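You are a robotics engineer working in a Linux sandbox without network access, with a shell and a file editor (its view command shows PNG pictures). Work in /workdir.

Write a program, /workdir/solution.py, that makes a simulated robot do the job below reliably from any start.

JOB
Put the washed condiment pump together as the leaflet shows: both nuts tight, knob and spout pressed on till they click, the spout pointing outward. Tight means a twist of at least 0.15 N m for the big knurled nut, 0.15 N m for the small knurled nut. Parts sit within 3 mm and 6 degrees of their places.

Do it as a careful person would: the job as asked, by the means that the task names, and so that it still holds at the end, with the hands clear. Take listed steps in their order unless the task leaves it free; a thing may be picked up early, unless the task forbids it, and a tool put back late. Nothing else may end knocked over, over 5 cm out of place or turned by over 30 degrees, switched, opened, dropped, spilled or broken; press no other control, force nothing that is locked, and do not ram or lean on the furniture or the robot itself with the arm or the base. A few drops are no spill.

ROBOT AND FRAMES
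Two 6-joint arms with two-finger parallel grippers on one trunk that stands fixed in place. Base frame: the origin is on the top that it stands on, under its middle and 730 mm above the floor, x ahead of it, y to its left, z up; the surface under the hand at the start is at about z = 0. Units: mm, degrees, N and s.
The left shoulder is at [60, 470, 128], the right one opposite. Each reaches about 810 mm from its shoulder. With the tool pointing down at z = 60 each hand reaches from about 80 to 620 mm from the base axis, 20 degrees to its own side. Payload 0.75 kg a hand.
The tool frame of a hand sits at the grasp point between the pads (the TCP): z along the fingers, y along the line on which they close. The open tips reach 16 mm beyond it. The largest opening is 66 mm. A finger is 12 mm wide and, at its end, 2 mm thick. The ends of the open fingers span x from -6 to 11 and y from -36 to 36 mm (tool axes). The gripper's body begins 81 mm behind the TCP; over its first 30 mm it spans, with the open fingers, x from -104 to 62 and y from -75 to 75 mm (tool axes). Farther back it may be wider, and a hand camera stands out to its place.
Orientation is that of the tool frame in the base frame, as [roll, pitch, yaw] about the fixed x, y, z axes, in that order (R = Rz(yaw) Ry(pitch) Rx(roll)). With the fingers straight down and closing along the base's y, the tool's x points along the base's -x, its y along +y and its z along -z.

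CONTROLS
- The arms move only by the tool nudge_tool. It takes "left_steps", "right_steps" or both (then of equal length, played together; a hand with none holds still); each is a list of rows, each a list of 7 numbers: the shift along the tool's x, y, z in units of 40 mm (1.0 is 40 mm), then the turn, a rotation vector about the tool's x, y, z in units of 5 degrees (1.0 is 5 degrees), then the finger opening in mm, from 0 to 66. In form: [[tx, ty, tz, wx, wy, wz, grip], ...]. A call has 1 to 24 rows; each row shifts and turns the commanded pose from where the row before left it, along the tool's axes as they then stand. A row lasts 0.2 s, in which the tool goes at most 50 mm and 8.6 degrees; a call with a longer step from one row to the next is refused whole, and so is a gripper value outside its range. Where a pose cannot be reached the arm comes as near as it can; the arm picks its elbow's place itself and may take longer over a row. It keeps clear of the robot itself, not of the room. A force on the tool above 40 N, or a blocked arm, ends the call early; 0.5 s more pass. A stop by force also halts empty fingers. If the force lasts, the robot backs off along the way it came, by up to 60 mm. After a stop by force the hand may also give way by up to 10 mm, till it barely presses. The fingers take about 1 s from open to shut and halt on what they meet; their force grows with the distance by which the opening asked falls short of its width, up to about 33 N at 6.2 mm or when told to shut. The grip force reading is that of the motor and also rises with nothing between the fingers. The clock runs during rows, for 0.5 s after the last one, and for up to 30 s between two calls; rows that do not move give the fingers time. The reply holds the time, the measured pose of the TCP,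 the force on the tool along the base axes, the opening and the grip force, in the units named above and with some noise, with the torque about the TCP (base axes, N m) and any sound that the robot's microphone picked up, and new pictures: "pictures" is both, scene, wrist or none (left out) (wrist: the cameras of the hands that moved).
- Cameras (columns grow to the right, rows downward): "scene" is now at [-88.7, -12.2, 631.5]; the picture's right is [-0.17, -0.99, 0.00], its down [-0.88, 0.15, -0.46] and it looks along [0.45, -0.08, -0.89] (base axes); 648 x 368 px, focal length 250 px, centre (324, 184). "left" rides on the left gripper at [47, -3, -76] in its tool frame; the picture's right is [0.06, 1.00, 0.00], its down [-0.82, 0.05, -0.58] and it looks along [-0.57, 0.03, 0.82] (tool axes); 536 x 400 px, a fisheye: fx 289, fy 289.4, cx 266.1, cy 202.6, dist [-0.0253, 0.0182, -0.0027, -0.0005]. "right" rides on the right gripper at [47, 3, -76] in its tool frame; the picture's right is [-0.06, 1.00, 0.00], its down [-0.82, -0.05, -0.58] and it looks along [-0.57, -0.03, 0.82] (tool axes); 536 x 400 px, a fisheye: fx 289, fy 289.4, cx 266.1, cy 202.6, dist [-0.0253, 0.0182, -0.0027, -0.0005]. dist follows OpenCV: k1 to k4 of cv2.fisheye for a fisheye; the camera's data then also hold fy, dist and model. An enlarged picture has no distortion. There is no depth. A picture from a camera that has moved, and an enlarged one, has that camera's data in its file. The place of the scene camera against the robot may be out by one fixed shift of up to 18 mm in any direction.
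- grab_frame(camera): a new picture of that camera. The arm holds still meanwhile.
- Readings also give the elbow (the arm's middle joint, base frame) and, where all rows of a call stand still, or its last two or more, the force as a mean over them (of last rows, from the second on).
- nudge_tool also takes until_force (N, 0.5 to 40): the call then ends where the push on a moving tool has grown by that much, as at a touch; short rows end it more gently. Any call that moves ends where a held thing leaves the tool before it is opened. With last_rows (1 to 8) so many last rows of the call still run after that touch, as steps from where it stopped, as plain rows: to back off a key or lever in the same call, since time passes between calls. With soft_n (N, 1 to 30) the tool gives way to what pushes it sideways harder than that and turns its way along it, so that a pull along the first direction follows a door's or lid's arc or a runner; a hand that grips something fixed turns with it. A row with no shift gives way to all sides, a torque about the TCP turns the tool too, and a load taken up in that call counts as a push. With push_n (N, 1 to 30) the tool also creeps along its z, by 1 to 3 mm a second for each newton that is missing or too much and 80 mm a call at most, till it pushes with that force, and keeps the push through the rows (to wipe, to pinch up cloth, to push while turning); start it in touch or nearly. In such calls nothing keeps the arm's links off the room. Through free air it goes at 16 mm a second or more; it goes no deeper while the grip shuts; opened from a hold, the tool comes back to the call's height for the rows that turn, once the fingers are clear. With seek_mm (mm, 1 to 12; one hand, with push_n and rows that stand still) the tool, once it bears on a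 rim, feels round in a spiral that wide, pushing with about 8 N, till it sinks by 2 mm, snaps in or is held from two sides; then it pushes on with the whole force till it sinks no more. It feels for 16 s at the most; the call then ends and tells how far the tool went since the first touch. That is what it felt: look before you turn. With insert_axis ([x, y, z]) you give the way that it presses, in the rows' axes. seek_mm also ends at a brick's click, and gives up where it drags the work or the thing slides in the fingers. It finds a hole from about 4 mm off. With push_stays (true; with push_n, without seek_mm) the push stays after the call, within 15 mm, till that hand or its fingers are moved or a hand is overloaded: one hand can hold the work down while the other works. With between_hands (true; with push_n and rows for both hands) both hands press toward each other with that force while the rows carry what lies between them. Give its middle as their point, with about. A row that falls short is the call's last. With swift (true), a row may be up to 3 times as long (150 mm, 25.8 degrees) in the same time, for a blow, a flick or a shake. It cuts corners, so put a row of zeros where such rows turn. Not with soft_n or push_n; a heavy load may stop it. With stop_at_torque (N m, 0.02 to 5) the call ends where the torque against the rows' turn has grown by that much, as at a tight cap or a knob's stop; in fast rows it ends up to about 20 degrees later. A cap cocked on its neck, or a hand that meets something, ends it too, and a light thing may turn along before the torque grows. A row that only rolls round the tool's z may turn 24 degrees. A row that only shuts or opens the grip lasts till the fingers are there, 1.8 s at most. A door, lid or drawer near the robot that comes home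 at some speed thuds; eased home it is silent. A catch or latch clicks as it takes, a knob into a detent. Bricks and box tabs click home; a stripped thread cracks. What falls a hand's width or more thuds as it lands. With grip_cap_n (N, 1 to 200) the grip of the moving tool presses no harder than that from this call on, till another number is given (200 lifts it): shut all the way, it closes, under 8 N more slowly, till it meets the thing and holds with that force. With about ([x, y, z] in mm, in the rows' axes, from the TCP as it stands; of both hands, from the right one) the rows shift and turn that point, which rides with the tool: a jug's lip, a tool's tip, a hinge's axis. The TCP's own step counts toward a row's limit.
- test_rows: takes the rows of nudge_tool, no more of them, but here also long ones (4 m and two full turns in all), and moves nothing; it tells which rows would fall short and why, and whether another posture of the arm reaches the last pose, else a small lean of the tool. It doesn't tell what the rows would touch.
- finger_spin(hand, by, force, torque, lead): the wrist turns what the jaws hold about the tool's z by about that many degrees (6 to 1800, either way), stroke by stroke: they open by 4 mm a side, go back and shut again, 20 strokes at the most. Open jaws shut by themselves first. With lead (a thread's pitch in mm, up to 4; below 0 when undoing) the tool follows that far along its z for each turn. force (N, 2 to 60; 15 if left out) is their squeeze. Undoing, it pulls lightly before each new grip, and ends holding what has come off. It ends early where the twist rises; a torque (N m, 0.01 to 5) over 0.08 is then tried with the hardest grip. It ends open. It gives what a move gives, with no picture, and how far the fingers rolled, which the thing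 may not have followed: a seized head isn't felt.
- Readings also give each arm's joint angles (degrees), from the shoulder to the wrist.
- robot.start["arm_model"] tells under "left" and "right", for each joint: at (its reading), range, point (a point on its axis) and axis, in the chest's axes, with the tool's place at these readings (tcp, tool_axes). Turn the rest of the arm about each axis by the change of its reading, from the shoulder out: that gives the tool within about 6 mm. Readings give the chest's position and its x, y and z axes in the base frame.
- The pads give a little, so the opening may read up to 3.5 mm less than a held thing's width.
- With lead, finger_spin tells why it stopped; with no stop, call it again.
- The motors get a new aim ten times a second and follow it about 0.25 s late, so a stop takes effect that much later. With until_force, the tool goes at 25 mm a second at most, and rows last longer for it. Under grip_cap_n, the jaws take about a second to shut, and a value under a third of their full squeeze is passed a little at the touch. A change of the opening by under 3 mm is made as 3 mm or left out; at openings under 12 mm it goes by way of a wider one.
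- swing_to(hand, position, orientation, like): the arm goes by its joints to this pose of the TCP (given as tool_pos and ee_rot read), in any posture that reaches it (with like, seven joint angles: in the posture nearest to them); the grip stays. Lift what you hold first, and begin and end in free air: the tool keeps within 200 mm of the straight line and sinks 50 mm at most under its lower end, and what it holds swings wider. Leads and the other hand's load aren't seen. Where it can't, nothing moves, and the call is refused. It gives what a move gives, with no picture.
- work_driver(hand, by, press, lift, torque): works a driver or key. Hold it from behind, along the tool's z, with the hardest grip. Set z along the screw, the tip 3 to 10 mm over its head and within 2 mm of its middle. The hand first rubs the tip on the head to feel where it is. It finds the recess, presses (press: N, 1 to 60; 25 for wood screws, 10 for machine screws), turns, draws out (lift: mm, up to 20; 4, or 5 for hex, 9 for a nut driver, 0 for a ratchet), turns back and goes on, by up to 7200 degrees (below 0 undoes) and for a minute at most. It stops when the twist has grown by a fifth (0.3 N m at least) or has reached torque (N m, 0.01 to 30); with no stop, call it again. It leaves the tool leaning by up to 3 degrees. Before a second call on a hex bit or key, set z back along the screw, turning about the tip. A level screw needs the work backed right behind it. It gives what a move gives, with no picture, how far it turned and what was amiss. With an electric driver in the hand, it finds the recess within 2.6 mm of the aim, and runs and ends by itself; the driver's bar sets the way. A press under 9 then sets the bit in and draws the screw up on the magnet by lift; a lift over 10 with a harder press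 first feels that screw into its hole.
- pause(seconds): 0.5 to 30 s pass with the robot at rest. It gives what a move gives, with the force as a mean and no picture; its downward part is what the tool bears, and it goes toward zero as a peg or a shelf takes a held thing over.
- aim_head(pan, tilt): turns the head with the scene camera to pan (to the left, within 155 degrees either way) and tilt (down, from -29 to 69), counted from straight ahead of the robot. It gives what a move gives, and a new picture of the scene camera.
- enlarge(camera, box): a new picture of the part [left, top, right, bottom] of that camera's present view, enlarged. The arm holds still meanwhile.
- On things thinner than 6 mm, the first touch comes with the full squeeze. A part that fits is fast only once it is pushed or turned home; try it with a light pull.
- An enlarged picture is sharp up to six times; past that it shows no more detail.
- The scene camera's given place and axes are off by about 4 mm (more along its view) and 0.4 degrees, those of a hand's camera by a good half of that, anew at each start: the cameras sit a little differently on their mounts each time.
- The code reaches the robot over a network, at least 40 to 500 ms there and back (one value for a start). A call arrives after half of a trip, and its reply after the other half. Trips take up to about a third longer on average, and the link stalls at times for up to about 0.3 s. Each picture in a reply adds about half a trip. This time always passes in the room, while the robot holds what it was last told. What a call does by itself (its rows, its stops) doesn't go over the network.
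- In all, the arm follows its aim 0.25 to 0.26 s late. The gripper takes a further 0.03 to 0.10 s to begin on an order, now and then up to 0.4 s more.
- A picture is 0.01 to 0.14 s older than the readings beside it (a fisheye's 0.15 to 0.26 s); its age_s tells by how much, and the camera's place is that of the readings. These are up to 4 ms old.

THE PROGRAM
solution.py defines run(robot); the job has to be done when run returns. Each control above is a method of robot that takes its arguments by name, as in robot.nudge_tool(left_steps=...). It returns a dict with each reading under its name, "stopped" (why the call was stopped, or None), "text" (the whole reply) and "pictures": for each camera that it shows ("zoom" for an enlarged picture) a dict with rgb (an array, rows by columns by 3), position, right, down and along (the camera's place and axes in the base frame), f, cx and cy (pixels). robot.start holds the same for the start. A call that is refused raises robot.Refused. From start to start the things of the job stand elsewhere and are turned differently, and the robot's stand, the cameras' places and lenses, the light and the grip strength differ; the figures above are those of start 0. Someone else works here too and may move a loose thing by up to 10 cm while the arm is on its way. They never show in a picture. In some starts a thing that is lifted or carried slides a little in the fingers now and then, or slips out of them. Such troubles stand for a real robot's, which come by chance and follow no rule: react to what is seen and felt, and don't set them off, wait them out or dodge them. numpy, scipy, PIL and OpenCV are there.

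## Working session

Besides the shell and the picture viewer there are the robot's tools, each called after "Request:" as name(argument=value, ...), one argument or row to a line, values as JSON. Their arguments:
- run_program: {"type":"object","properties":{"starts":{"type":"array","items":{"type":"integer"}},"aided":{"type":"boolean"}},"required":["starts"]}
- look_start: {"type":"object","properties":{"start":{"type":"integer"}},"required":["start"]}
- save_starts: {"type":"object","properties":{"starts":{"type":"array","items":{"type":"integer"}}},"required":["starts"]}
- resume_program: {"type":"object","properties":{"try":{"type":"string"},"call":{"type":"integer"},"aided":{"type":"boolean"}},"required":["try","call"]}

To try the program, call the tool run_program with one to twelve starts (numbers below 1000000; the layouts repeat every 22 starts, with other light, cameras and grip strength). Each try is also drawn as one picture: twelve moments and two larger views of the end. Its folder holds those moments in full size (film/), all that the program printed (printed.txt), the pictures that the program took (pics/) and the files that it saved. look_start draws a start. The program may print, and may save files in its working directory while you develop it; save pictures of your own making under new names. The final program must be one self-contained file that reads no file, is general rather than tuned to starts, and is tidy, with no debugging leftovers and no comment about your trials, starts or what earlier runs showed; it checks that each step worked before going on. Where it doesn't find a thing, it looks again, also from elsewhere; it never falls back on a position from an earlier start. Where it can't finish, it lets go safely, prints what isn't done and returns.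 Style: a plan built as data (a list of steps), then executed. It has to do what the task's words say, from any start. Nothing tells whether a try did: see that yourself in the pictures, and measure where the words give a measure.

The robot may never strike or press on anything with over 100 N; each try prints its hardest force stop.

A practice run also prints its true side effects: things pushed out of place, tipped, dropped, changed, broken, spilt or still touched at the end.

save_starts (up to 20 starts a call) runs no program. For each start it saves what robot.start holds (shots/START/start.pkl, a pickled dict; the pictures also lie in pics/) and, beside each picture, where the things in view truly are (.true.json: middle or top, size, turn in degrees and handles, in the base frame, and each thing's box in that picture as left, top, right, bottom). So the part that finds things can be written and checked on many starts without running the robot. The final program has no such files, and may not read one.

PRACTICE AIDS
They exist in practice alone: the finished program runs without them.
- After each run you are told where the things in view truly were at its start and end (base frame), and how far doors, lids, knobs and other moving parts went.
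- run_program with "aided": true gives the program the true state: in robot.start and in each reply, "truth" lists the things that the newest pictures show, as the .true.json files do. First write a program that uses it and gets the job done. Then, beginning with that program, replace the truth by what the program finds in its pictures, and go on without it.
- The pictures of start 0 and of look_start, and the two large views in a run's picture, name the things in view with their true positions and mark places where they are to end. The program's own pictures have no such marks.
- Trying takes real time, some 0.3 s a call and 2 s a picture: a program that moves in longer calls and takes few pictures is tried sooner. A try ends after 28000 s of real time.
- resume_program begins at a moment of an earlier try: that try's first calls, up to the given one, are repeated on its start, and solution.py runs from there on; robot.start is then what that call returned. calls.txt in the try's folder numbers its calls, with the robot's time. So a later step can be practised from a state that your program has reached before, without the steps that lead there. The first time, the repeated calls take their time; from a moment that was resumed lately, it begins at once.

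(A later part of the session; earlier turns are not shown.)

Request:
run_program(
  starts=[2220,2221,2226,2216,2245,2224,2225,2229,2232,2235],
)

```text
start 2220: the program ran to its end; ended at 942 s after 530 calls; force stops 0; side effects: none; picture: runs/074_start2220/film.png
truly, at the start (base frame, mm): pump body middle [373.0, -187.0, 64.0], turned -96.0 degrees; inlet ball middle [486.0, 148.0, 10.0], turned -63.0 degrees; outlet ball middle [339.0, -59.0, 15.0], turned 36.0 degrees; spring middle [148.0, 33.0, 29.0], turned 148.0 degrees; plunger middle [328.0, 144.0, 49.0], turned -31.0 degrees; cover plate middle [418.0, -385.0, 24.0], turned -90.0 degrees; portion collar middle [218.0, -132.0, 8.0], turned 104.0 degrees; portion collar middle [253.0, -231.0, 8.0], turned -11.0 degrees; big knurled nut middle [210.0, -470.0, 15.0], turned 145.0 degrees; small knurled nut middle [548.0, -448.0, 7.0], turned -163.0 degrees; plunger knob middle [291.0, -166.0, 13.0], turned 169.0 degrees; pump spout middle [445.0, -33.0, 18.0], turned 86.0 degrees; divider middle [334.0, 379.0, 36.0], turned -90.0 degrees; dispenser lid middle [439.0, 540.0, 18.0], turned -90.0 degrees; divider middle [334.0, 346.0, 36.0], turned -90.0 degrees; drying board middle [344.0, -385.0, 10.0], turned -90.0 degrees
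truly, at the end (base frame, mm): pump body middle [371.0, -188.0, 64.0], turned -96.0 degrees; inlet ball middle [375.0, -156.0, 28.0], turned 67.0 degrees; outlet ball middle [367.0, -225.0, 124.0], turned 20.0 degrees; spring middle [375.0, -156.0, 47.0], turned 53.0 degrees; plunger middle [375.0, -156.0, 125.0], turned -156.0 degrees; cover plate middle [371.0, -188.0, 89.0], turned -97.0 degrees; portion collar middle [375.0, -156.0, 121.0], turned 158.0 degrees; portion collar middle [375.0, -156.0, 136.0], turned -109.0 degrees; big knurled nut middle [375.0, -156.0, 103.0], turned -57.0 degrees; small knurled nut middle [367.0, -225.0, 100.0], turned -137.0 degrees; plunger knob middle [375.0, -156.0, 177.0], turned -92.0 degrees; pump spout middle [364.0, -252.0, 135.0], turned -97.0 degrees; divider middle [334.0, 379.0, 36.0], turned -90.0 degrees; label dispenser middle [304.0, 540.0, 35.0], turned -90.0 degrees; divider middle [334.0, 346.0, 36.0], turned -90.0 degrees; divider middle [334.0, 313.0, 36.0], turned -90.0 degrees
The pump is put together.

start 2221: the program ran to its end; ended at 1131 s after 504 calls; force stops 0; side effects: none; picture: runs/074_start2221/film.png
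truly, at the start (base frame, mm): pump body middle [132.0, -111.0, 64.0], turned -143.0 degrees; inlet ball middle [370.0, -171.0, 10.0], turned 141.0 degrees; outlet ball middle [301.0, 121.0, 15.0], turned 98.0 degrees; spring middle [298.0, 55.0, 37.0], turned 23.0 degrees; plunger middle [193.0, 155.0, 49.0], turned -86.0 degrees; cover plate middle [418.0, -385.0, 24.0], turned -90.0 degrees; portion collar middle [258.0, -160.0, 8.0], turned -150.0 degrees; portion collar middle [207.0, -225.0, 8.0], turned -56.0 degrees; big knurled nut middle [511.0, -461.0, 11.0], turned -104.0 degrees; small knurled nut middle [442.0, -497.0, 11.0], turned 157.0 degrees; plunger knob middle [272.0, -223.0, 13.0], turned -170.0 degrees; pump spout middle [447.0, -96.0, 17.0], turned -10.0 degrees; divider middle [334.0, 380.0, 36.0], turned -90.0 degrees; divider middle [334.0, 347.0, 36.0], turned -90.0 degrees; dispenser lid middle [439.0, 540.0, 18.0], turned -90.0 degrees; leaflet middle [607.0, 540.0, 133.0], turned -90.0 degrees
truly, at the end (base frame, mm): pump body middle [132.0, -115.0, 64.0], turned -145.0 degrees; cover plate middle [132.0, -116.0, 89.0], turned -145.0 degrees; portion collar middle [159.0, -96.0, 136.0], turned -99.0 degrees; portion collar middle [159.0, -96.0, 121.0], turned -110.0 degrees; big knurled nut middle [159.0, -96.0, 103.0], turned -130.0 degrees; small knurled nut middle [102.0, -137.0, 100.0], turned -48.0 degrees; plunger knob middle [159.0, -96.0, 177.0], turned -120.0 degrees; pump spout middle [80.0, -152.0, 135.0], turned -146.0 degrees; divider middle [334.0, 380.0, 36.0], turned -90.0 degrees; label dispenser middle [304.0, 540.0, 35.0], turned -90.0 degrees; divider middle [334.0, 347.0, 36.0], turned -90.0 degrees;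 drying board middle [344.0, -385.0, 10.0], turned -90.0 degrees; divider middle [334.0, 314.0, 36.0], turned -90.0 degrees; dispenser lid middle [439.0, 540.0, 18.0], turned -90.0 degrees; divider middle [334.0, 281.0, 36.0], turned -90.0 degrees; purple napkin middle [235.0, -642.0, 23.0], its own corners [[262.0, -601.0, 5.0], [318.0, -693.0, 6.0], [168.0, -674.0, 5.0], [195.0, -590.0, 53.0]], 17% lying open
put the big nut on the barrel: the right arm was stopped in row 7 (right hand): the held thing left the tool; the commanded pose is now the measured one
The pump is put together.

start 2226: the program ran to its end; ended at 1241 s after 598 calls; force stops 0; side effects: none; picture: runs/074_start2226/film.png
truly, at the start (base frame, mm): pump body middle [175.0, -127.0, 64.0], turned 92.0 degrees; inlet ball middle [548.0, 92.0, 10.0], turned -87.0 degrees; outlet ball middle [430.0, -121.0, 7.0], turned 79.0 degrees; spring middle [345.0, -98.0, 29.0], turned 129.0 degrees; plunger middle [420.0, 201.0, 49.0], turned 132.0 degrees; cover plate middle [373.0, -398.0, 24.0], turned -88.0 degrees; portion collar middle [396.0, -165.0, 8.0], turned -86.0 degrees; portion collar middle [314.0, -296.0, 12.0], turned -165.0 degrees; big knurled nut middle [235.0, -250.0, 11.0], turned -33.0 degrees; small knurled nut middle [341.0, -168.0, 7.0], turned -162.0 degrees; plunger knob middle [546.0, -449.0, 13.0], turned 64.0 degrees; pump spout middle [401.0, 33.0, 19.0], turned 87.0 degrees; divider middle [334.0, 380.0, 36.0], turned -90.0 degrees; dispenser lid middle [439.0, 540.0, 18.0], turned -90.0 degrees; divider middle [334.0, 347.0, 36.0], turned -90.0 degrees; drying board middle [299.0, -401.0, 10.0], turned -88.0 degrees
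truly, at the end (base frame, mm): pump body middle [174.0, -129.0, 64.0], turned 92.0 degrees; outlet ball middle [174.0, -93.0, 124.0], turned -54.0 degrees; plunger middle [176.0, -162.0, 125.0], turned 155.0 degrees; cover plate middle [175.0, -129.0, 89.0], turned 92.0 degrees; portion collar middle [175.0, -162.0, 121.0], turned 32.0 degrees; portion collar middle [175.0, -162.0, 136.0], turned 123.0 degrees; big knurled nut middle [175.0, -162.0, 103.0], turned -148.0 degrees; small knurled nut middle [173.0, -92.0, 100.0], turned 173.0 degrees; plunger knob middle [176.0, -162.0, 177.0], turned 81.0 degrees; pump spout middle [172.0, -65.0, 135.0], turned 92.0 degrees; divider middle [334.0, 380.0, 36.0], turned -90.0 degrees; label dispenser middle [304.0, 540.0, 35.0], turned -90.0 degrees; divider middle [334.0, 347.0, 36.0], turned -90.0 degrees; drying board middle [299.0, -401.0, 10.0], turned -88.0 degrees; divider middle [334.0, 314.0, 36.0], turned -90.0 degrees; dispenser lid middle [439.0, 540.0, 18.0], turned -90.0 degrees
put the spout on the riser: the right arm was stopped in row 8 (right hand): the held thing left the tool; the commanded pose is now the measured one
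The pump is put together.

start 2216: the program ran to its end; ended at 1082 s after 538 calls; force stops 0; side effects: none; picture: runs/074_start2216/film.png
truly, at the start (base frame, mm): pump body middle [420.0, -140.0, 64.0], turned -8.0 degrees; inlet ball middle [385.0, 43.0, 18.0], turned -37.0 degrees; outlet ball middle [243.0, 58.0, 15.0], turned -72.0 degrees; spring middle [555.0, 90.0, 29.0], turned -23.0 degrees; plunger middle [495.0, 172.0, 49.0], turned -10.0 degrees; cover plate middle [442.0, -368.0, 24.0], turned -88.0 degrees; portion collar middle [312.0, -87.0, 8.0], turned 56.0 degrees; portion collar middle [264.0, -394.0, 16.0], turned 46.0 degrees; big knurled nut middle [307.0, -477.0, 16.0], turned 104.0 degrees; small knurled nut middle [150.0, -293.0, 7.0], turned -130.0 degrees; plunger knob middle [367.0, -391.0, 21.0], turned 88.0 degrees; pump spout middle [263.0, -92.0, 17.0], turned 67.0 degrees; peg board middle [344.0, 35.0, 16.0], turned -90.0 degrees; divider middle [334.0, 214.0, 36.0], turned -90.0 degrees; drying board middle [368.0, -371.0, 10.0], turned -88.0 degrees; divider middle [334.0, 247.0, 36.0], turned -90.0 degrees
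truly, at the end (base frame, mm): pump body middle [419.0, -140.0, 64.0], turned -9.0 degrees; outlet ball middle [456.0, -146.0, 124.0], turned -110.0 degrees; plunger middle [387.0, -135.0, 125.0], turned -94.0 degrees; cover plate middle [420.0, -140.0, 89.0], turned -9.0 degrees; portion collar middle [387.0, -135.0, 136.0], turned 169.0 degrees; portion collar middle [387.0, -135.0, 121.0], turned 67.0 degrees; big knurled nut middle [387.0, -135.0, 103.0], turned -114.0 degrees; small knurled nut middle [456.0, -146.0, 100.0], turned 145.0 degrees; plunger knob middle [387.0, -135.0, 177.0], turned 125.0 degrees; pump spout middle [482.0, -151.0, 135.0], turned -10.0 degrees; divider middle [334.0, 379.0, 36.0], turned -90.0 degrees; label dispenser middle [304.0, 540.0, 35.0], turned -90.0 degrees; divider middle [334.0, 346.0, 36.0], turned -90.0 degrees; divider middle [334.0, 313.0, 36.0], turned -90.0 degrees; dispenser lid middle [439.0, 540.0, 18.0], turned -90.0 degrees; drying board middle [368.0, -371.0, 10.0], turned -88.0 degrees
The pump is put together.

start 2245: the program ran to its end; ended at 1191 s after 605 calls; force stops 0; side effects: none; picture: runs/074_start2245/film.png
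truly, at the start (base frame, mm): pump body middle [254.0, -155.0, 64.0], turned -93.0 degrees; inlet ball middle [49.0, -101.0, 10.0], turned -164.0 degrees; outlet ball middle [309.0, -61.0, 7.0], turned -172.0 degrees; spring middle [258.0, -260.0, 29.0], turned -168.0 degrees; plunger middle [202.0, -26.0, 57.0], turned -40.0 degrees; cover plate middle [390.0, -392.0, 24.0], turned -91.0 degrees; portion collar middle [389.0, -261.0, 8.0], turned -141.0 degrees; portion collar middle [328.0, -221.0, 8.0], turned 82.0 degrees; big knurled nut middle [215.0, -498.0, 16.0], turned 178.0 degrees; small knurled nut middle [125.0, -242.0, 7.0], turned 138.0 degrees; plunger knob middle [361.0, -165.0, 13.0], turned -177.0 degrees; pump spout middle [460.0, 120.0, 17.0], turned 157.0 degrees; dispenser lid middle [389.0, 540.0, 18.0], turned -90.0 degrees; leaflet middle [558.0, 540.0, 133.0], turned -90.0 degrees; divider middle [284.0, 379.0, 36.0], turned -90.0 degrees; drying board middle [316.0, -391.0, 10.0], turned -91.0 degrees
truly, at the end (base frame, mm): pump body middle [253.0, -157.0, 64.0], turned -94.0 degrees; cover plate middle [253.0, -157.0, 89.0], turned -94.0 degrees; portion collar middle [256.0, -124.0, 121.0], turned 96.0 degrees; portion collar middle [256.0, -124.0, 136.0], turned 13.0 degrees; big knurled nut middle [255.0, -124.0, 103.0], turned -2.0 degrees; small knurled nut middle [251.0, -193.0, 100.0], turned -58.0 degrees; plunger knob middle [256.0, -123.0, 177.0], turned -61.0 degrees; pump spout middle [250.0, -220.0, 135.0], turned -92.0 degrees; divider middle [284.0, 379.0, 36.0], turned -90.0 degrees; dispenser lid middle [389.0, 540.0, 18.0], turned -90.0 degrees; divider middle [284.0, 346.0, 36.0], turned -90.0 degrees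; label dispenser middle [254.0, 540.0, 35.0], turned -90.0 degrees; drying board middle [316.0, -391.0, 10.0], turned -91.0 degrees; leaflet middle [558.0, 540.0, 133.0], turned -90.0 degrees; divider middle [284.0, 313.0, 36.0], turned -90.0 degrees; divider middle [284.0, 280.0, 36.0], turned -90.0 degrees
lay the cover plate on: the right arm was stopped in row 6 (right hand): the held thing left the tool; the commanded pose is now the measured one
lay the cover plate on: the cover plate has slipped
put the spout on the riser: the left arm was stopped in row 3 (left hand): the held thing left the tool; the commanded pose is now the measured one
The pump is put together.

start 2224: the program ran to its end; ended at 959 s after 516 calls; force stops 0; side effects: none; picture: runs/074_start2224/film.png
truly, at the start (base frame, mm): pump body middle [366.0, -185.0, 64.0], turned -77.0 degrees; inlet ball middle [336.0, -35.0, 18.0], turned 162.0 degrees; outlet ball middle [483.0, -164.0, 7.0], turned -165.0 degrees; spring middle [82.0, -18.0, 29.0], turned -61.0 degrees; plunger middle [415.0, -142.0, 11.0], turned 33.0 degrees; cover plate middle [429.0, -390.0, 24.0], turned -88.0 degrees; portion collar middle [181.0, -170.0, 8.0], turned -103.0 degrees; portion collar middle [282.0, -195.0, 8.0], turned -121.0 degrees; big knurled nut middle [468.0, -236.0, 11.0], turned 14.0 degrees; small knurled nut middle [152.0, -372.0, 7.0], turned -37.0 degrees; plunger knob middle [210.0, -313.0, 19.0], turned -88.0 degrees; pump spout middle [214.0, -9.0, 13.0], turned -114.0 degrees; divider middle [334.0, 380.0, 36.0], turned -90.0 degrees; divider middle [334.0, 347.0, 36.0], turned -90.0 degrees; dispenser lid middle [439.0, 540.0, 18.0], turned -90.0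 degrees; leaflet middle [607.0, 540.0, 133.0], turned -90.0 degrees
truly, at the end (base frame, mm): pump body middle [365.0, -186.0, 64.0], turned -77.0 degrees; inlet ball middle [358.0, -154.0, 28.0], turned -140.0 degrees; outlet ball middle [374.0, -222.0, 124.0], turned -48.0 degrees; plunger middle [358.0, -154.0, 125.0], turned -173.0 degrees; cover plate middle [366.0, -187.0, 89.0], turned -77.0 degrees; portion collar middle [358.0, -154.0, 121.0], turned 58.0 degrees; portion collar middle [358.0, -154.0, 136.0], turned -62.0 degrees; big knurled nut middle [358.0, -154.0, 103.0], turned -108.0 degrees; small knurled nut middle [374.0, -222.0, 100.0], turned -66.0 degrees; plunger knob middle [358.0, -154.0, 177.0], turned 33.0 degrees; pump spout middle [380.0, -248.0, 135.0], turned -77.0 degrees; divider middle [334.0, 380.0, 36.0], turned -90.0 degrees; label dispenser middle [304.0, 540.0, 35.0], turned -90.0 degrees; divider middle [334.0, 347.0, 36.0], turned -90.0 degrees; divider middle [334.0, 314.0, 36.0], turned -90.0 degrees; dispenser lid middle [439.0, 540.0, 18.0], turned -90.0 degrees
The pump is put together.

start 2225: the program ran to its end; ended at 604 s after 273 calls; force stops 0; side effects: none; picture: runs/074_start2225/film.png
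truly, at the start (base frame, mm): pump body middle [345.0, -238.0, 64.0], turned 62.0 degrees; inlet ball middle [234.0, 122.0, 10.0], turned 97.0 degrees; outlet ball middle [130.0, 59.0, 7.0], turned -106.0 degrees; spring middle [98.0, -27.0, 29.0], turned -177.0 degrees; plunger middle [326.0, -116.0, 49.0], turned 99.0 degrees; cover plate middle [389.0, -429.0, 24.0], turned -88.0 degrees; portion collar middle [236.0, -259.0, 8.0], turned -60.0 degrees; portion collar middle [241.0, -537.0, 12.0], turned -176.0 degrees; big knurled nut middle [169.0, -180.0, 11.0], turned 26.0 degrees; small knurled nut middle [313.0, -382.0, 15.0], turned -32.0 degrees; plunger knob middle [199.0, -349.0, 21.0], turned -31.0 degrees; pump spout middle [363.0, 127.0, 17.0], turned 174.0 degrees; leaflet middle [558.0, 490.0, 133.0], turned -90.0 degrees; dispenser lid middle [389.0, 490.0, 18.0], turned -90.0 degrees; drying board middle [315.0, -432.0, 10.0], turned -88.0 degrees; divider middle [284.0, 329.0, 36.0], turned -90.0 degrees
truly, at the end (base frame, mm): pump body middle [337.0, -246.0, 64.0], turned 60.0 degrees; inlet ball middle [321.0, -274.0, 27.0], turned 38.0 degrees; outlet ball middle [130.0, 59.0, 7.0], turned -106.0 degrees; spring middle [352.0, -258.0, 47.0], turned 94.0 degrees; plunger middle [322.0, -277.0, 86.0], turned 20.0 degrees; cover plate middle [389.0, -429.0, 24.0], turned -88.0 degrees; portion collar middle [236.0, -259.0, 8.0], turned -60.0 degrees; portion collar middle [241.0, -537.0, 12.0], turned -176.0 degrees; big knurled nut middle [169.0, -180.0, 11.0], turned 26.0 degrees; small knurled nut middle [313.0, -382.0, 15.0], turned -32.0 degrees; plunger knob middle [199.0, -349.0, 21.0], turned -31.0 degrees; pump spout middle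 [363.0, 127.0, 17.0], turned 174.0 degrees; dispenser lid middle [389.0, 490.0, 18.0], turned -90.0 degrees; label dispenser middle [254.0, 490.0, 35.0], turned -90.0 degrees; drying board middle [315.0, -432.0, 10.0], turned -88.0 degrees; divider middle [284.0, 329.0, 36.0], turned -90.0 degrees
put the spring into the barrel: the spring does not go in
put the plunger into the barrel: the plunger has not come to rest in its place
Gave up: the plunger is nowhere to be seen. Not done: put the plunger into the barrel; lay the cover plate on; put the small nut on the riser; tighten the small nut; put the big nut on the barrel; tighten the big nut; put the outlet ball into the riser; put the spout on the riser; point the spout outward; press the spout on; put the first collar on the rod; put the second collar on the rod; put the knob on the rod; press the knob on; take the hands away

start 2229: the program ran to its end; ended at 1031 s after 518 calls; force stops 0; side effects: none; picture: runs/074_start2229/film.png
truly, at the start (base frame, mm): pump body middle [333.0, -219.0, 64.0], turned 178.0 degrees; inlet ball middle [436.0, -75.0, 10.0], turned 132.0 degrees; outlet ball middle [161.0, -260.0, 7.0], turned -14.0 degrees; spring middle [464.0, -144.0, 29.0], turned -113.0 degrees; plunger middle [485.0, 117.0, 49.0], turned 140.0 degrees; cover plate middle [418.0, -385.0, 24.0], turned -90.0 degrees; portion collar middle [220.0, -221.0, 8.0], turned 57.0 degrees; portion collar middle [327.0, -512.0, 8.0], turned -164.0 degrees; big knurled nut middle [260.0, -106.0, 11.0], turned -136.0 degrees; small knurled nut middle [144.0, -320.0, 7.0], turned 157.0 degrees; plunger knob middle [93.0, -248.0, 13.0], turned 7.0 degrees; pump spout middle [296.0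, 134.0, 19.0], turned -139.0 degrees; divider middle [334.0, 379.0, 36.0], turned -90.0 degrees; dispenser lid middle [439.0, 540.0, 18.0], turned -90.0 degrees; divider middle [334.0, 346.0, 36.0], turned -90.0 degrees; drying board middle [344.0, -385.0, 10.0], turned -90.0 degrees
truly, at the end (base frame, mm): pump body middle [332.0, -221.0, 64.0], turned 176.0 degrees; plunger middle [365.0, -223.0, 125.0], turned -135.0 degrees; cover plate middle [333.0, -221.0, 89.0], turned 176.0 degrees; portion collar middle [365.0, -223.0, 121.0], turned -131.0 degrees; portion collar middle [365.0, -223.0, 136.0], turned 116.0 degrees; big knurled nut middle [365.0, -223.0, 103.0], turned -49.0 degrees; small knurled nut middle [295.0, -219.0, 100.0], turned 5.0 degrees; plunger knob middle [365.0, -223.0, 177.0], turned -42.0 degrees; pump spout middle [269.0, -217.0, 135.0], turned 175.0 degrees; divider middle [334.0, 379.0, 36.0], turned -90.0 degrees; label dispenser middle [304.0, 540.0, 35.0], turned -90.0 degrees; divider middle [334.0, 346.0, 36.0], turned -90.0 degrees; drying board middle [344.0, -385.0, 10.0], turned -90.0 degrees; divider middle [334.0, 313.0, 36.0], turned -90.0 degrees; dispenser lid middle [439.0, 540.0, 18.0], turned -90.0 degrees; divider middle [334.0, 280.0, 36.0], turned -90.0 degrees
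The pump is put together.

start 2232: the program ran to its end; ended at 1468 s after 651 calls; force stops 0; side effects: none; picture: runs/074_start2232/film.png
truly, at the start (base frame, mm): pump body middle [337.0, -157.0, 64.0], turned 119.0 degrees; inlet ball middle [445.0, 25.0, 18.0], turned -23.0 degrees; outlet ball middle [260.0, 152.0, 7.0], turned -19.0 degrees; spring middle [177.0, 22.0, 29.0], turned -121.0 degrees; plunger middle [569.0, 108.0, 49.0], turned -55.0 degrees; cover plate middle [423.0, -385.0, 24.0], turned -89.0 degrees; portion collar middle [355.0, -490.0, 12.0], turned 120.0 degrees; portion collar middle [526.0, -412.0, 8.0], turned -63.0 degrees; big knurled nut middle [209.0, -137.0, 11.0], turned 145.0 degrees; small knurled nut middle [338.0, -404.0, 15.0], turned -24.0 degrees; plunger knob middle [169.0, -311.0, 13.0], turned -174.0 degrees; pump spout middle [501.0, 156.0, 11.0], turned 118.0 degrees; divider middle [334.0, 380.0, 36.0], turned -90.0 degrees; divider middle [334.0, 347.0, 36.0], turned -90.0 degrees; dispenser lid middle [439.0, 540.0, 18.0], turned -90.0 degrees; leaflet middle [607.0, 540.0, 133.0], turned -90.0 degrees
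truly, at the end (base frame, mm): pump body middle [337.0, -157.0, 64.0], turned 119.0 degrees; plunger middle [354.0, -186.0, 125.0], turned -161.0 degrees; cover plate middle [338.0, -157.0, 89.0], turned 119.0 degrees; portion collar middle [354.0, -186.0, 136.0], turned -110.0 degrees; portion collar middle [354.0, -186.0, 121.0], turned -139.0 degrees; big knurled nut middle [353.0, -186.0, 103.0], turned -66.0 degrees; small knurled nut middle [319.0, -125.0, 100.0], turned 114.0 degrees; plunger knob middle [354.0, -186.0, 177.0], turned -99.0 degrees; pump spout middle [306.0, -101.0, 135.0], turned 119.0 degrees; divider middle [334.0, 380.0, 36.0], turned -90.0 degrees; label dispenser middle [304.0, 540.0, 35.0], turned -90.0 degrees; divider middle [334.0, 347.0, 36.0], turned -90.0 degrees; drying board middle [349.0, -386.0, 10.0], turned -89.0 degrees; dispenser lid middle [439.0, 540.0, 18.0], turned -90.0 degrees; divider middle [334.0, 314.0, 36.0], turned -90.0 degrees; divider middle [334.0, 281.0, 36.0], turned -90.0 degrees
put the spring into the barrel: the spring does not go in
put the spring into the barrel: the spring does not go in
The pump is put together.

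start 2235: the program ran to its end; ended at 1097 s after 566 calls; force stops 0; side effects: none; picture: runs/074_start2235/film.png
truly, at the start (base frame, mm): pump body middle [319.0, -139.0, 64.0], turned 148.0 degrees; inlet ball middle [481.0, 119.0, 10.0], turned -115.0 degrees; outlet ball middle [439.0, 196.0, 7.0], turned -51.0 degrees; spring middle [193.0, -12.0, 14.0], turned 89.0 degrees; plunger middle [448.0, -106.0, 49.0], turned 18.0 degrees; cover plate middle [418.0, -385.0, 24.0], turned -90.0 degrees; portion collar middle [453.0, -243.0, 8.0], turned -144.0 degrees; portion collar middle [246.0, -488.0, 12.0], turned 9.0 degrees; big knurled nut middle [156.0, -327.0, 11.0], turned -52.0 degrees; small knurled nut middle [177.0, -244.0, 7.0], turned 147.0 degrees; plunger knob middle [255.0, -368.0, 21.0], turned 86.0 degrees; pump spout middle [174.0, 95.0, 17.0], turned -160.0 degrees; divider middle [334.0, 380.0, 36.0], turned -90.0 degrees; dispenser lid middle [439.0, 540.0, 18.0], turned -90.0 degrees; divider middle [334.0, 347.0, 36.0], turned -90.0 degrees; label dispenser middle [304.0, 540.0, 35.0], turned -90.0 degrees
truly, at the end (base frame, mm): pump body middle [318.0, -140.0, 64.0], turned 147.0 degrees; outlet ball middle [287.0, -119.0, 124.0], turned -84.0 degrees; plunger middle [346.0, -157.0, 125.0], turned 14.0 degrees; cover plate middle [318.0, -140.0, 89.0], turned 147.0 degrees; portion collar middle [346.0, -157.0, 121.0], turned 33.0 degrees; portion collar middle [346.0, -157.0, 136.0], turned 173.0 degrees; big knurled nut middle [346.0, -158.0, 103.0], turned -83.0 degrees; small knurled nut middle [287.0, -120.0, 100.0], turned -165.0 degrees; plunger knob middle [346.0, -157.0, 177.0],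 turned -111.0 degrees; pump spout middle [264.0, -105.0, 135.0], turned 147.0 degrees; divider middle [334.0, 380.0, 36.0], turned -90.0 degrees; label dispenser middle [304.0, 540.0, 35.0], turned -90.0 degrees; divider middle [334.0, 347.0, 36.0], turned -90.0 degrees; divider middle [334.0, 314.0, 36.0], turned -90.0 degrees; drying board middle [344.0, -385.0, 10.0], turned -90.0 degrees; dispenser lid middle [439.0, 540.0, 18.0], turned -90.0 degrees
The pump is put together.
```

```bash
cd /workdir; grep -v "TEXT\|inch miss\|glide miss" runs/074_start2225/log.txt | awk "/STEP 2 /,/STEP 3 /" | sed 's/ d[0-9]*_[a-z_]*.jpg/&/' | cut -c1-170
```

```text
[49 307s] STEP 2 put the spring into the barrel robot 110 s cpu 52 MB 347
[49 310s] PLAN spring direct right cost 3.4 open 44 tilt -0.0 [86. 22. 91. -1. 66. 42.] [  38.   -2.  111.   -1.   70. -127.] [ 97. -28.  29.] [ 329. -267.   68.]
[53 318s] go right [86. 19. 85. -1. 75. 42.] miss [-0.67 -1.82 -3.42 -0.42  0.06  0.25] lag [-0.07 -0.76 -0.64 -0.02 -0.02  0.03]
[54 320s]   cal 0.65 398 [-0.04 -0.82  0.4  -0.06  0.11  0.04] 
[55 325s]   close_look spring 0.60 [  0.65   0.81  -0.08  -0.57  -0.24 155.53] d015_close_look_spring.jpg
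[55 328s] FIND ['spring'] 0.3 1s -> spring [ 97. -26.  29.] tilt 0 a0.40 d016_find.jpg
[56 331s]   close_look spring 0.61 [  0.47  -0.7   -0.21  -0.33  -0.41 117.37] d017_close_look_spring.jpg
[59 335s]   cal 0.64 298 [ 0.33 -0.55  0.68 -0.07  0.16  0.02] 
[60 338s]   close_look spring 0.51 [ 0.31  0.68  0.23  0.17 -0.06 -6.88] d018_close_look_spring.jpg
[67 345s]     grip 0 26.6 33.2
[70 350s]   see_load spring 0.52 [-0.46  0.2   0.43 -0.16 -0.14 -1.47] d019_see_load_spring.jpg
[77 368s] go right [ 33.  -4. 102.  -0.  81.  93.] miss [ 0.52 -1.31  0.73  0.06  0.04 -0.08] lag [ 0.12 -0.88 -0.56 -0.09 -0.11  0.23]
[78 370s]   cal 0.68 565 [-0.18 -0.11  0.47  0.11 -0.16 -0.01] 
[79 372s]   pump 0.73  503 [ 0.15 -0.28  0.   -0.23 -0.21  0.37] d020_pump.jpg
[79 372s]   see_load spring 0.62 [ 0.04 -0.33  0.09 -0.39 -0.06 -3.36] d021_see_load_spring.jpg
[79 372s] OFFSET [ 10.47 -17.06  20.62] lean 0.2
[81 377s]   pump 0.71  544 [ 0.32  0.24  0.1  -0.06  0.08 -0.06] d022_pump.jpg
[81 377s]   see_load spring 0.62 [ 0.03 -0.04 -0.15 -0.03 -0.11 -7.56] d023_see_load_spring.jpg
[81 377s]   LOAD MOVED spring [ 0.03 -0.04 -0.15 -0.03 -0.11 -7.56]
[81 377s] OFFSET [-0.59 -0.41  9.24] lean 0.6
[85 386s]   pump 0.69  542 [-0.19 -0.02 -0.1  -0.08  0.09 -0.03] d024_pump.jpg
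[85 387s]   see_load spring 0.62 [-0.23  0.21  0.2   0.31  0.34 -6.75] d025_see_load_spring.jpg
[85 387s]   LOAD MOVED spring [-0.23  0.21  0.2   0.31  0.34 -6.75]
[85 387s] OFFSET [0.97 1.05 0.28] lean 0.6
[85 387s]   see_touching spring 0.59 [-1.02  0.81 -0.   -0.27 -0.08 -1.05] d026_see_touching_spring.jpg
[87 392s]   pump 0.70  552 [ 0.4   0.11  0.15  0.09 -0.13  0.03] d027_pump.jpg
[87 393s]   see_load spring 0.58 [ 1.89 -2.42  0.47 -2.63 -1.91 -4.36] d028_see_load_spring.jpg
[87 393s]   LOAD MOVED spring [ 1.89 -2.42  0.47 -2.63 -1.91 -4.36]
[87 393s] OFFSET [ 3.11 -3.12 11.16] lean 3.6
[91 405s]   pump 0.69  540 [-0.17 -0.1  -0.11 -0.   -0.01  0.12] d029_pump.jpg
[91 405s]   see_load spring 0.62 [ 1.21 -2.39  0.89 -2.76 -1.18 -2.15] d030_see_load_spring.jpg
[91 405s]   LOAD MOVED spring [ 1.21 -2.39  0.89 -2.76 -1.18 -2.15]
[91 405s] OFFSET [ 1.82 -2.61  0.47] lean 3.1
[91 405s]   see_touching spring 0.62 [-0.01 -0.06  0.01 -0.08  0.08  1.02] d031_see_touching_spring.jpg
[93 410s]   pump 0.72  545 [ 0.08 -0.18 -0.13 -0.07  0.06 -0.1 ] d032_pump.jpg
[93 411s]   see_load spring 0.58 [ 0.51 -1.81  0.6  -1.51 -0.87 -5.3 ] d033_see_load_spring.jpg
[93 411s]   LOAD MOVED spring [ 0.51 -1.81  0.6  -1.51 -0.87 -5.3 ]
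[93 411s] OFFSET [ 1.63 -3.14 10.89] lean 7.0
[96 423s]   pump 0.68  545 [ 0.26  0.14 -0.07 -0.03 -0.09 -0.05] d034_pump.jpg
[96 424s]   see_load spring 0.61 [-0.13 -0.7   0.02 -0.55  0.24 -4.04] d035_see_load_spring.jpg
[96 424s]   LOAD MOVED spring [-0.13 -0.7   0.02 -0.55  0.24 -4.04]
[96 424s] OFFSET [ 0.49 -1.23  0.45] lean 0.9
[96 424s]   see_touching spring 0.61 [ 0.25  0.    0.    0.14 -0.16 -0.82] d036_see_touching_spring.jpg
[98 429s]   pump 0.65  553 [ 0.02  0.02 -0.09 -0.02  0.17  0.24] d037_pump.jpg
[98 431s]   see_load spring 0.59 [ 0.06  0.05 -0.01 -0.01 -0.12  0.15] d038_see_load_spring.jpg
[98 431s] OFFSET [-0.94  0.43 10.49] lean 0.6
[103 443s]   pump 0.65  542 [ 0.15  0.23 -0.01  0.03  0.02  0.06] d039_pump.jpg
[103 443s]   see_load spring 0.61 [ 0.4   0.07  0.08  0.24 -0.46  0.83] d040_see_load_spring.jpg
[103 443s] OFFSET [0.01 0.45 0.2 ] lean 1.1
[103 443s]   see_touching spring 0.60 [ 0.07  0.03 -0.    0.03 -0.06  1.67] d041_see_touching_spring.jpg
[105 448s]   pump 0.66  560 [-0.2  -0.24  0.03  0.01 -0.02 -0.07] d042_pump.jpg
[105 449s]   see_load spring 0.58 [-0.8   2.47  0.08  2.58  0.81  1.2 ] d043_see_load_spring.jpg
[105 449s]   LOAD MOVED spring [-0.8   2.47  0.08  2.58  0.81  1.2 ]
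[105 449s] OFFSET [0.66 2.44 9.51] lean 2.5
[110 465s]   pump 0.69  549 [-0.17 -0.06  0.31  0.07 -0.12  0.02] d044_pump.jpg
[110 465s]   see_load spring 0.61 [ 0.89 -2.26  0.18 -2.34 -0.99 -1.77] d045_see_load_spring.jpg
[110 465s]   LOAD MOVED spring [ 0.89 -2.26  0.18 -2.34 -0.99 -1.77]
[110 465s] OFFSET [ 1.9  -2.66 -0.21] lean 2.8
[110 465s]   see_touching spring 0.61 [-0.02 -0.   -0.   -0.03 -0.01 -0.21] d046_see_touching_spring.jpg
[112 469s]   pump 0.69  545 [ 0.31  0.46 -0.2  -0.04  0.14 -0.08] d047_pump.jpg
[112 469s]   see_load spring 0.61 [ 0.07 -0.08 -0.05  0.   -0.09 -0.74] d048_see_load_spring.jpg
[112 469s] OFFSET [ 0.8  -2.64 10.16] lean 5.2
[117 485s]   pump 0.65  529 [ 0.02 -0.08 -0.12 -0.05 -0.03  0.07] d049_pump.jpg
[117 485s]   see_load spring 0.61 [ 0.87 -1.2   0.34 -1.18 -1.08  1.37] d050_see_load_spring.jpg
[117 485s] OFFSET [ 0.51 -0.31  0.53] lean 2.0
[117 485s]   see_touching spring 0.62 [ 0.05 -0.08  0.   -0.03 -0.01 -0.23] d051_see_touching_spring.jpg
[119 490s]   pump 0.67  558 [ 0.05  0.18 -0.04 -0.02 -0.04 -0.07] d052_pump.jpg
[119 490s]   see_load spring 0.61 [-0.13 -0.07  0.15 -0.11  0.15 -0.39] d053_see_load_spring.jpg
[119 490s] OFFSET [-0.26 -0.33  8.25] lean 0.3
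[124 501s]   pump 0.70  519 [ 0.15 -0.36 -0.05  0.06  0.12  0.49] d054_pump.jpg
[124 501s]   see_load spring 0.63 [-0.05 -0.16 -0.02 -0.3   0.04  3.71] d055_see_load_spring.jpg
[124 501s] OFFSET [-0.89  0.9   0.07] lean 0.4
[124 502s]   see_touching spring 0.63 [-0.09 -0.05  0.   -0.07  0.18  1.61] d056_see_touching_spring.jpg
[126 506s]   pump 0.62  559 [ 0.19  0.22 -0.04 -0.07 -0.08 -0.46] d057_pump.jpg
[126 506s]   see_load spring 0.61 [-0.23 -0.06  0.21 -0.09  0.25  0.29] d058_see_load_spring.jpg
[126 506s] OFFSET [ 0.01  0.23 10.45] lean 0.1
[129 515s]   pump 0.66  542 [-0.39 -0.04  0.13  0.06 -0.06 -0.03] d059_pump.jpg
[129 515s]   see_load spring 0.63 [-0.07  0.01  0.07 -0.05  0.1   0.94] d060_see_load_spring.jpg
[129 515s] OFFSET [ 0.18 -0.41  0.09] lean 0.5
[129 516s]   see_touching spring 0.59 [-0.61  1.24 -0.    0.16  0.13 -1.17] d061_see_touching_spring.jpg
[131 521s]   pump 0.75  548 [-0.56 -0.25  0.18  0.04 -0.14 -0.15] d062_pump.jpg
[131 522s]   see_load spring 0.59 [ 1.51 -2.99  1.48 -3.04 -1.78 -2.71] d063_see_load_spring.jpg
[131 522s]   LOAD MOVED spring [ 1.51 -2.99  1.48 -3.04 -1.78 -2.71]
[131 522s] OFFSET [ 3.18 -5.97 11.15] lean 8.8
[134 533s]   pump 0.64  456 [ 0.54  0.16  0.   -0.02  0.1   0.22] d064_pump.jpg
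[134 533s]   see_load spring 0.61 [-0.88  1.67  0.64  1.83  0.78  1.79] d065_see_load_spring.jpg
[134 533s] OFFSET [-0.04  0.54  1.32] lean 2.2
[134 533s]   see_touching spring 0.61 [ 0.   -0.15  0.    0.18  0.07  2.99] d066_see_touching_spring.jpg
[134 533s] PRINT put the spring into the barrel: the spring does not go in
[136 537s] WITHDRAWN right spring
[137 549s] go right [36.  9. 87.  1. 95.  5.] miss [ 1.09 -0.66 -0.57 -0.15  0.03 -0.07] lag [ 0.02 -0.79 -0.42  0.08  0.01 -0.01]
[138 551s]   cal 0.71 887 [ 0.82  0.34  0.27 -0.05  0.13  0.04] 
[139 554s]   pump 0.70  261 [-0.83 -0.07 -0.05  0.05 -0.3  -0.36] d067_pump.jpg
[139 554s]   see_load spring 0.51 [ 3.16  1.88  0.77  2.26 -3.32 -1.97] d068_see_load_spring.jpg
[139 554s]   LOAD MOVED spring [ 3.16  1.88  0.77  2.26 -3.32 -1.97]
[139 554s] OFFSET [21.56 11.24 20.21] lean 4.1
[141 559s]   pump 0.64  267 [-0.6  -0.71 -0.45  0.2   0.04  0.55] d069_pump.jpg
[141 560s]   see_load spring 0.49 [-0.06  0.14  0.03  0.28  0.14 -2.7 ] d070_see_load_spring.jpg
[141 571s] OFFSET [-0.65  1.12  8.78] lean 0.4
[144 588s]   pump 0.74  265 [ 0.82  0.59  0.1  -0.17  0.46  0.1 ] d071_pump.jpg
[144 589s]   see_load spring 0.51 [-1.55 -0.88 -0.54 -0.63  1.75  2.31] d072_see_load_spring.jpg
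[144 589s] OFFSET [ 0.88  1.02 -0.06] lean 0.2
[144 589s]   see_touching spring 0.50 [-0.03 -0.02 -0.    0.11  0.16 -1.82] d073_see_touching_spring.jpg
[146 597s]   pump 0.54 (0.63) 342 [ 0.02 -0.92  0.35  0.32  0.1   0.32] d074_pump.jpg
[146 598s]   see_load spring 0.48 [-0.12 -0.11 -0.1  -0.01  0.15 -2.57] d075_see_load_spring.jpg
[146 613s] OFFSET [0.84 0.67 8.35] lean 0.1
[149 630s]   pump 0.63  345 [ 0.32  1.04 -0.22 -0.24 -0.01 -0.29] d076_pump.jpg
[149 632s]   see_load spring 0.43 [ 3.76  1.88  0.46  2.31 -4.3  -1.82] d077_see_load_spring.jpg
[149 649s]   LOAD MOVED spring [ 3.76  1.88  0.46  2.31 -4.3  -1.82]
[149 649s] OFFSET [ 4.33  2.22 -0.01] lean 5.8
[149 651s]   see_touching spring 0.44 [ 0.02  0.01  0.    0.01 -0.09  0.43] d078_see_touching_spring.jpg
[151 668s]   pump 0.63  353 [-0.06  0.2  -0.15 -0.32 -0.05 -0.04] d079_pump.jpg
[151 668s]   see_load spring 0.46 [-2.63 -1.2  -1.74 -1.56  2.57  1.23] d080_see_load_spring.jpg
[151 677s]   LOAD MOVED spring [-2.63 -1.2  -1.74 -1.56  2.57  1.23]
[151 677s] OFFSET [-1.53 -0.54  6.98] lean 2.1
[154 695s]   pump 0.73  247 [-0.24 -0.08 -0.12 -0.05 -0.07 -0.08] d081_pump.jpg
[154 695s]   see_load spring 0.46 [-0.11  0.18 -0.4   0.03  0.   -0.99] d082_see_load_spring.jpg
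[154 705s] OFFSET [-1.04 -0.51 -1.79] lean 0.5
[154 705s]   see_touching spring 0.49 [-0.25  0.46  0.    0.24 -0.42  0.2 ] d083_see_touching_spring.jpg
[156 719s]   pump 0.64  240 [ 0.19 -0.07  0.2   0.07  0.04  0.11] d084_pump.jpg
[156 720s]   see_load spring 0.44 [-0.73 -0.25  0.34 -0.35  0.79 -1.69] d085_see_load_spring.jpg
[156 732s] OFFSET [-0.11  0.21  9.62] lean 0.9
[159 748s]   pump 0.71  264 [-0.53 -0.36 -0.07  0.3  -0.14 -0.01] d086_pump.jpg
[159 749s]   see_load spring 0.48 [-0.78 -0.67  0.22 -0.92  0.9   2.2 ] d087_see_load_spring.jpg
[159 769s] OFFSET [ 0.7   0.63 -1.81] lean 1.0
[159 770s]   see_touching spring 0.45 [-2.37 -0.79 -0.01  0.04 -0.18  3.94] d088_see_touching_spring.jpg
[161 782s]   pump 0.61  344 [ 0.89  0.6   0.34 -0.06  0.13  0.35] d089_pump.jpg
[161 784s]   see_load spring 0.48 [ 0.26 -0.65 -0.27 -0.97 -0.2  -6.11] d090_see_load_spring.jpg
[161 793s]   LOAD MOVED spring [ 0.26 -0.65 -0.27 -0.97 -0.2  -6.11]
[161 793s] OFFSET [-0.9  -0.8   9.13] lean 0.9
[166 812s]   pump 0.60  361 [-0.31 -0.1  -0.39 -0.15  0.04 -0.43] d091_pump.jpg
[166 813s]   see_load spring 0.46 [-0.58 -0.41  0.02 -0.43  0.63 -0.66] d092_see_load_spring.jpg
[166 820s] OFFSET [-0.33  0.28 -1.99] lean 0.5
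[166 821s]   see_touching spring 0.45 [-0.39 -0.45  0.   -0.3   0.09 -2.33] d093_see_touching_spring.jpg
[168 832s]   pump 0.58  375 [-0.47 -0.19  0.38 -0.08 -0.41 -0.41] d094_pump.jpg
[168 833s]   see_load spring 0.44 [ 0.31  0.67  0.02  0.8  -0.35 -1.66] d095_see_load_spring.jpg
[168 846s] OFFSET [2.18 3.04 9.81] lean 5.7
[173 866s]   pump 0.53 (0.58) 356 [ 0.32 -0.39 -0.15  0.21  0.34  0.63] d096_pump.jpg
[173 867s]   see_load spring 0.48 [-0.21 -0.37 -0.33 -0.47  0.41 -1.63] d097_see_load_spring.jpg
[173 874s] OFFSET [-0.46  0.5  -2.4 ] lean 0.5
[175 887s]     grip 36 36.6 0.0
[177 892s]   pump 0.19 (0.63) 486 [-8.69 -7.13  0.1   0.11 -0.52 -3.13] d098_pump.jpg
[177 892s]   shows_in_barrel spring 0.23 [   0.68    0.17   -0.09    1.26    0.15 -119.86] d099_shows_in_barrel_spring.jpg
[177 892s] STEP 3 put the plunger into the barrel robot 415 s cpu 167 MB 347
```

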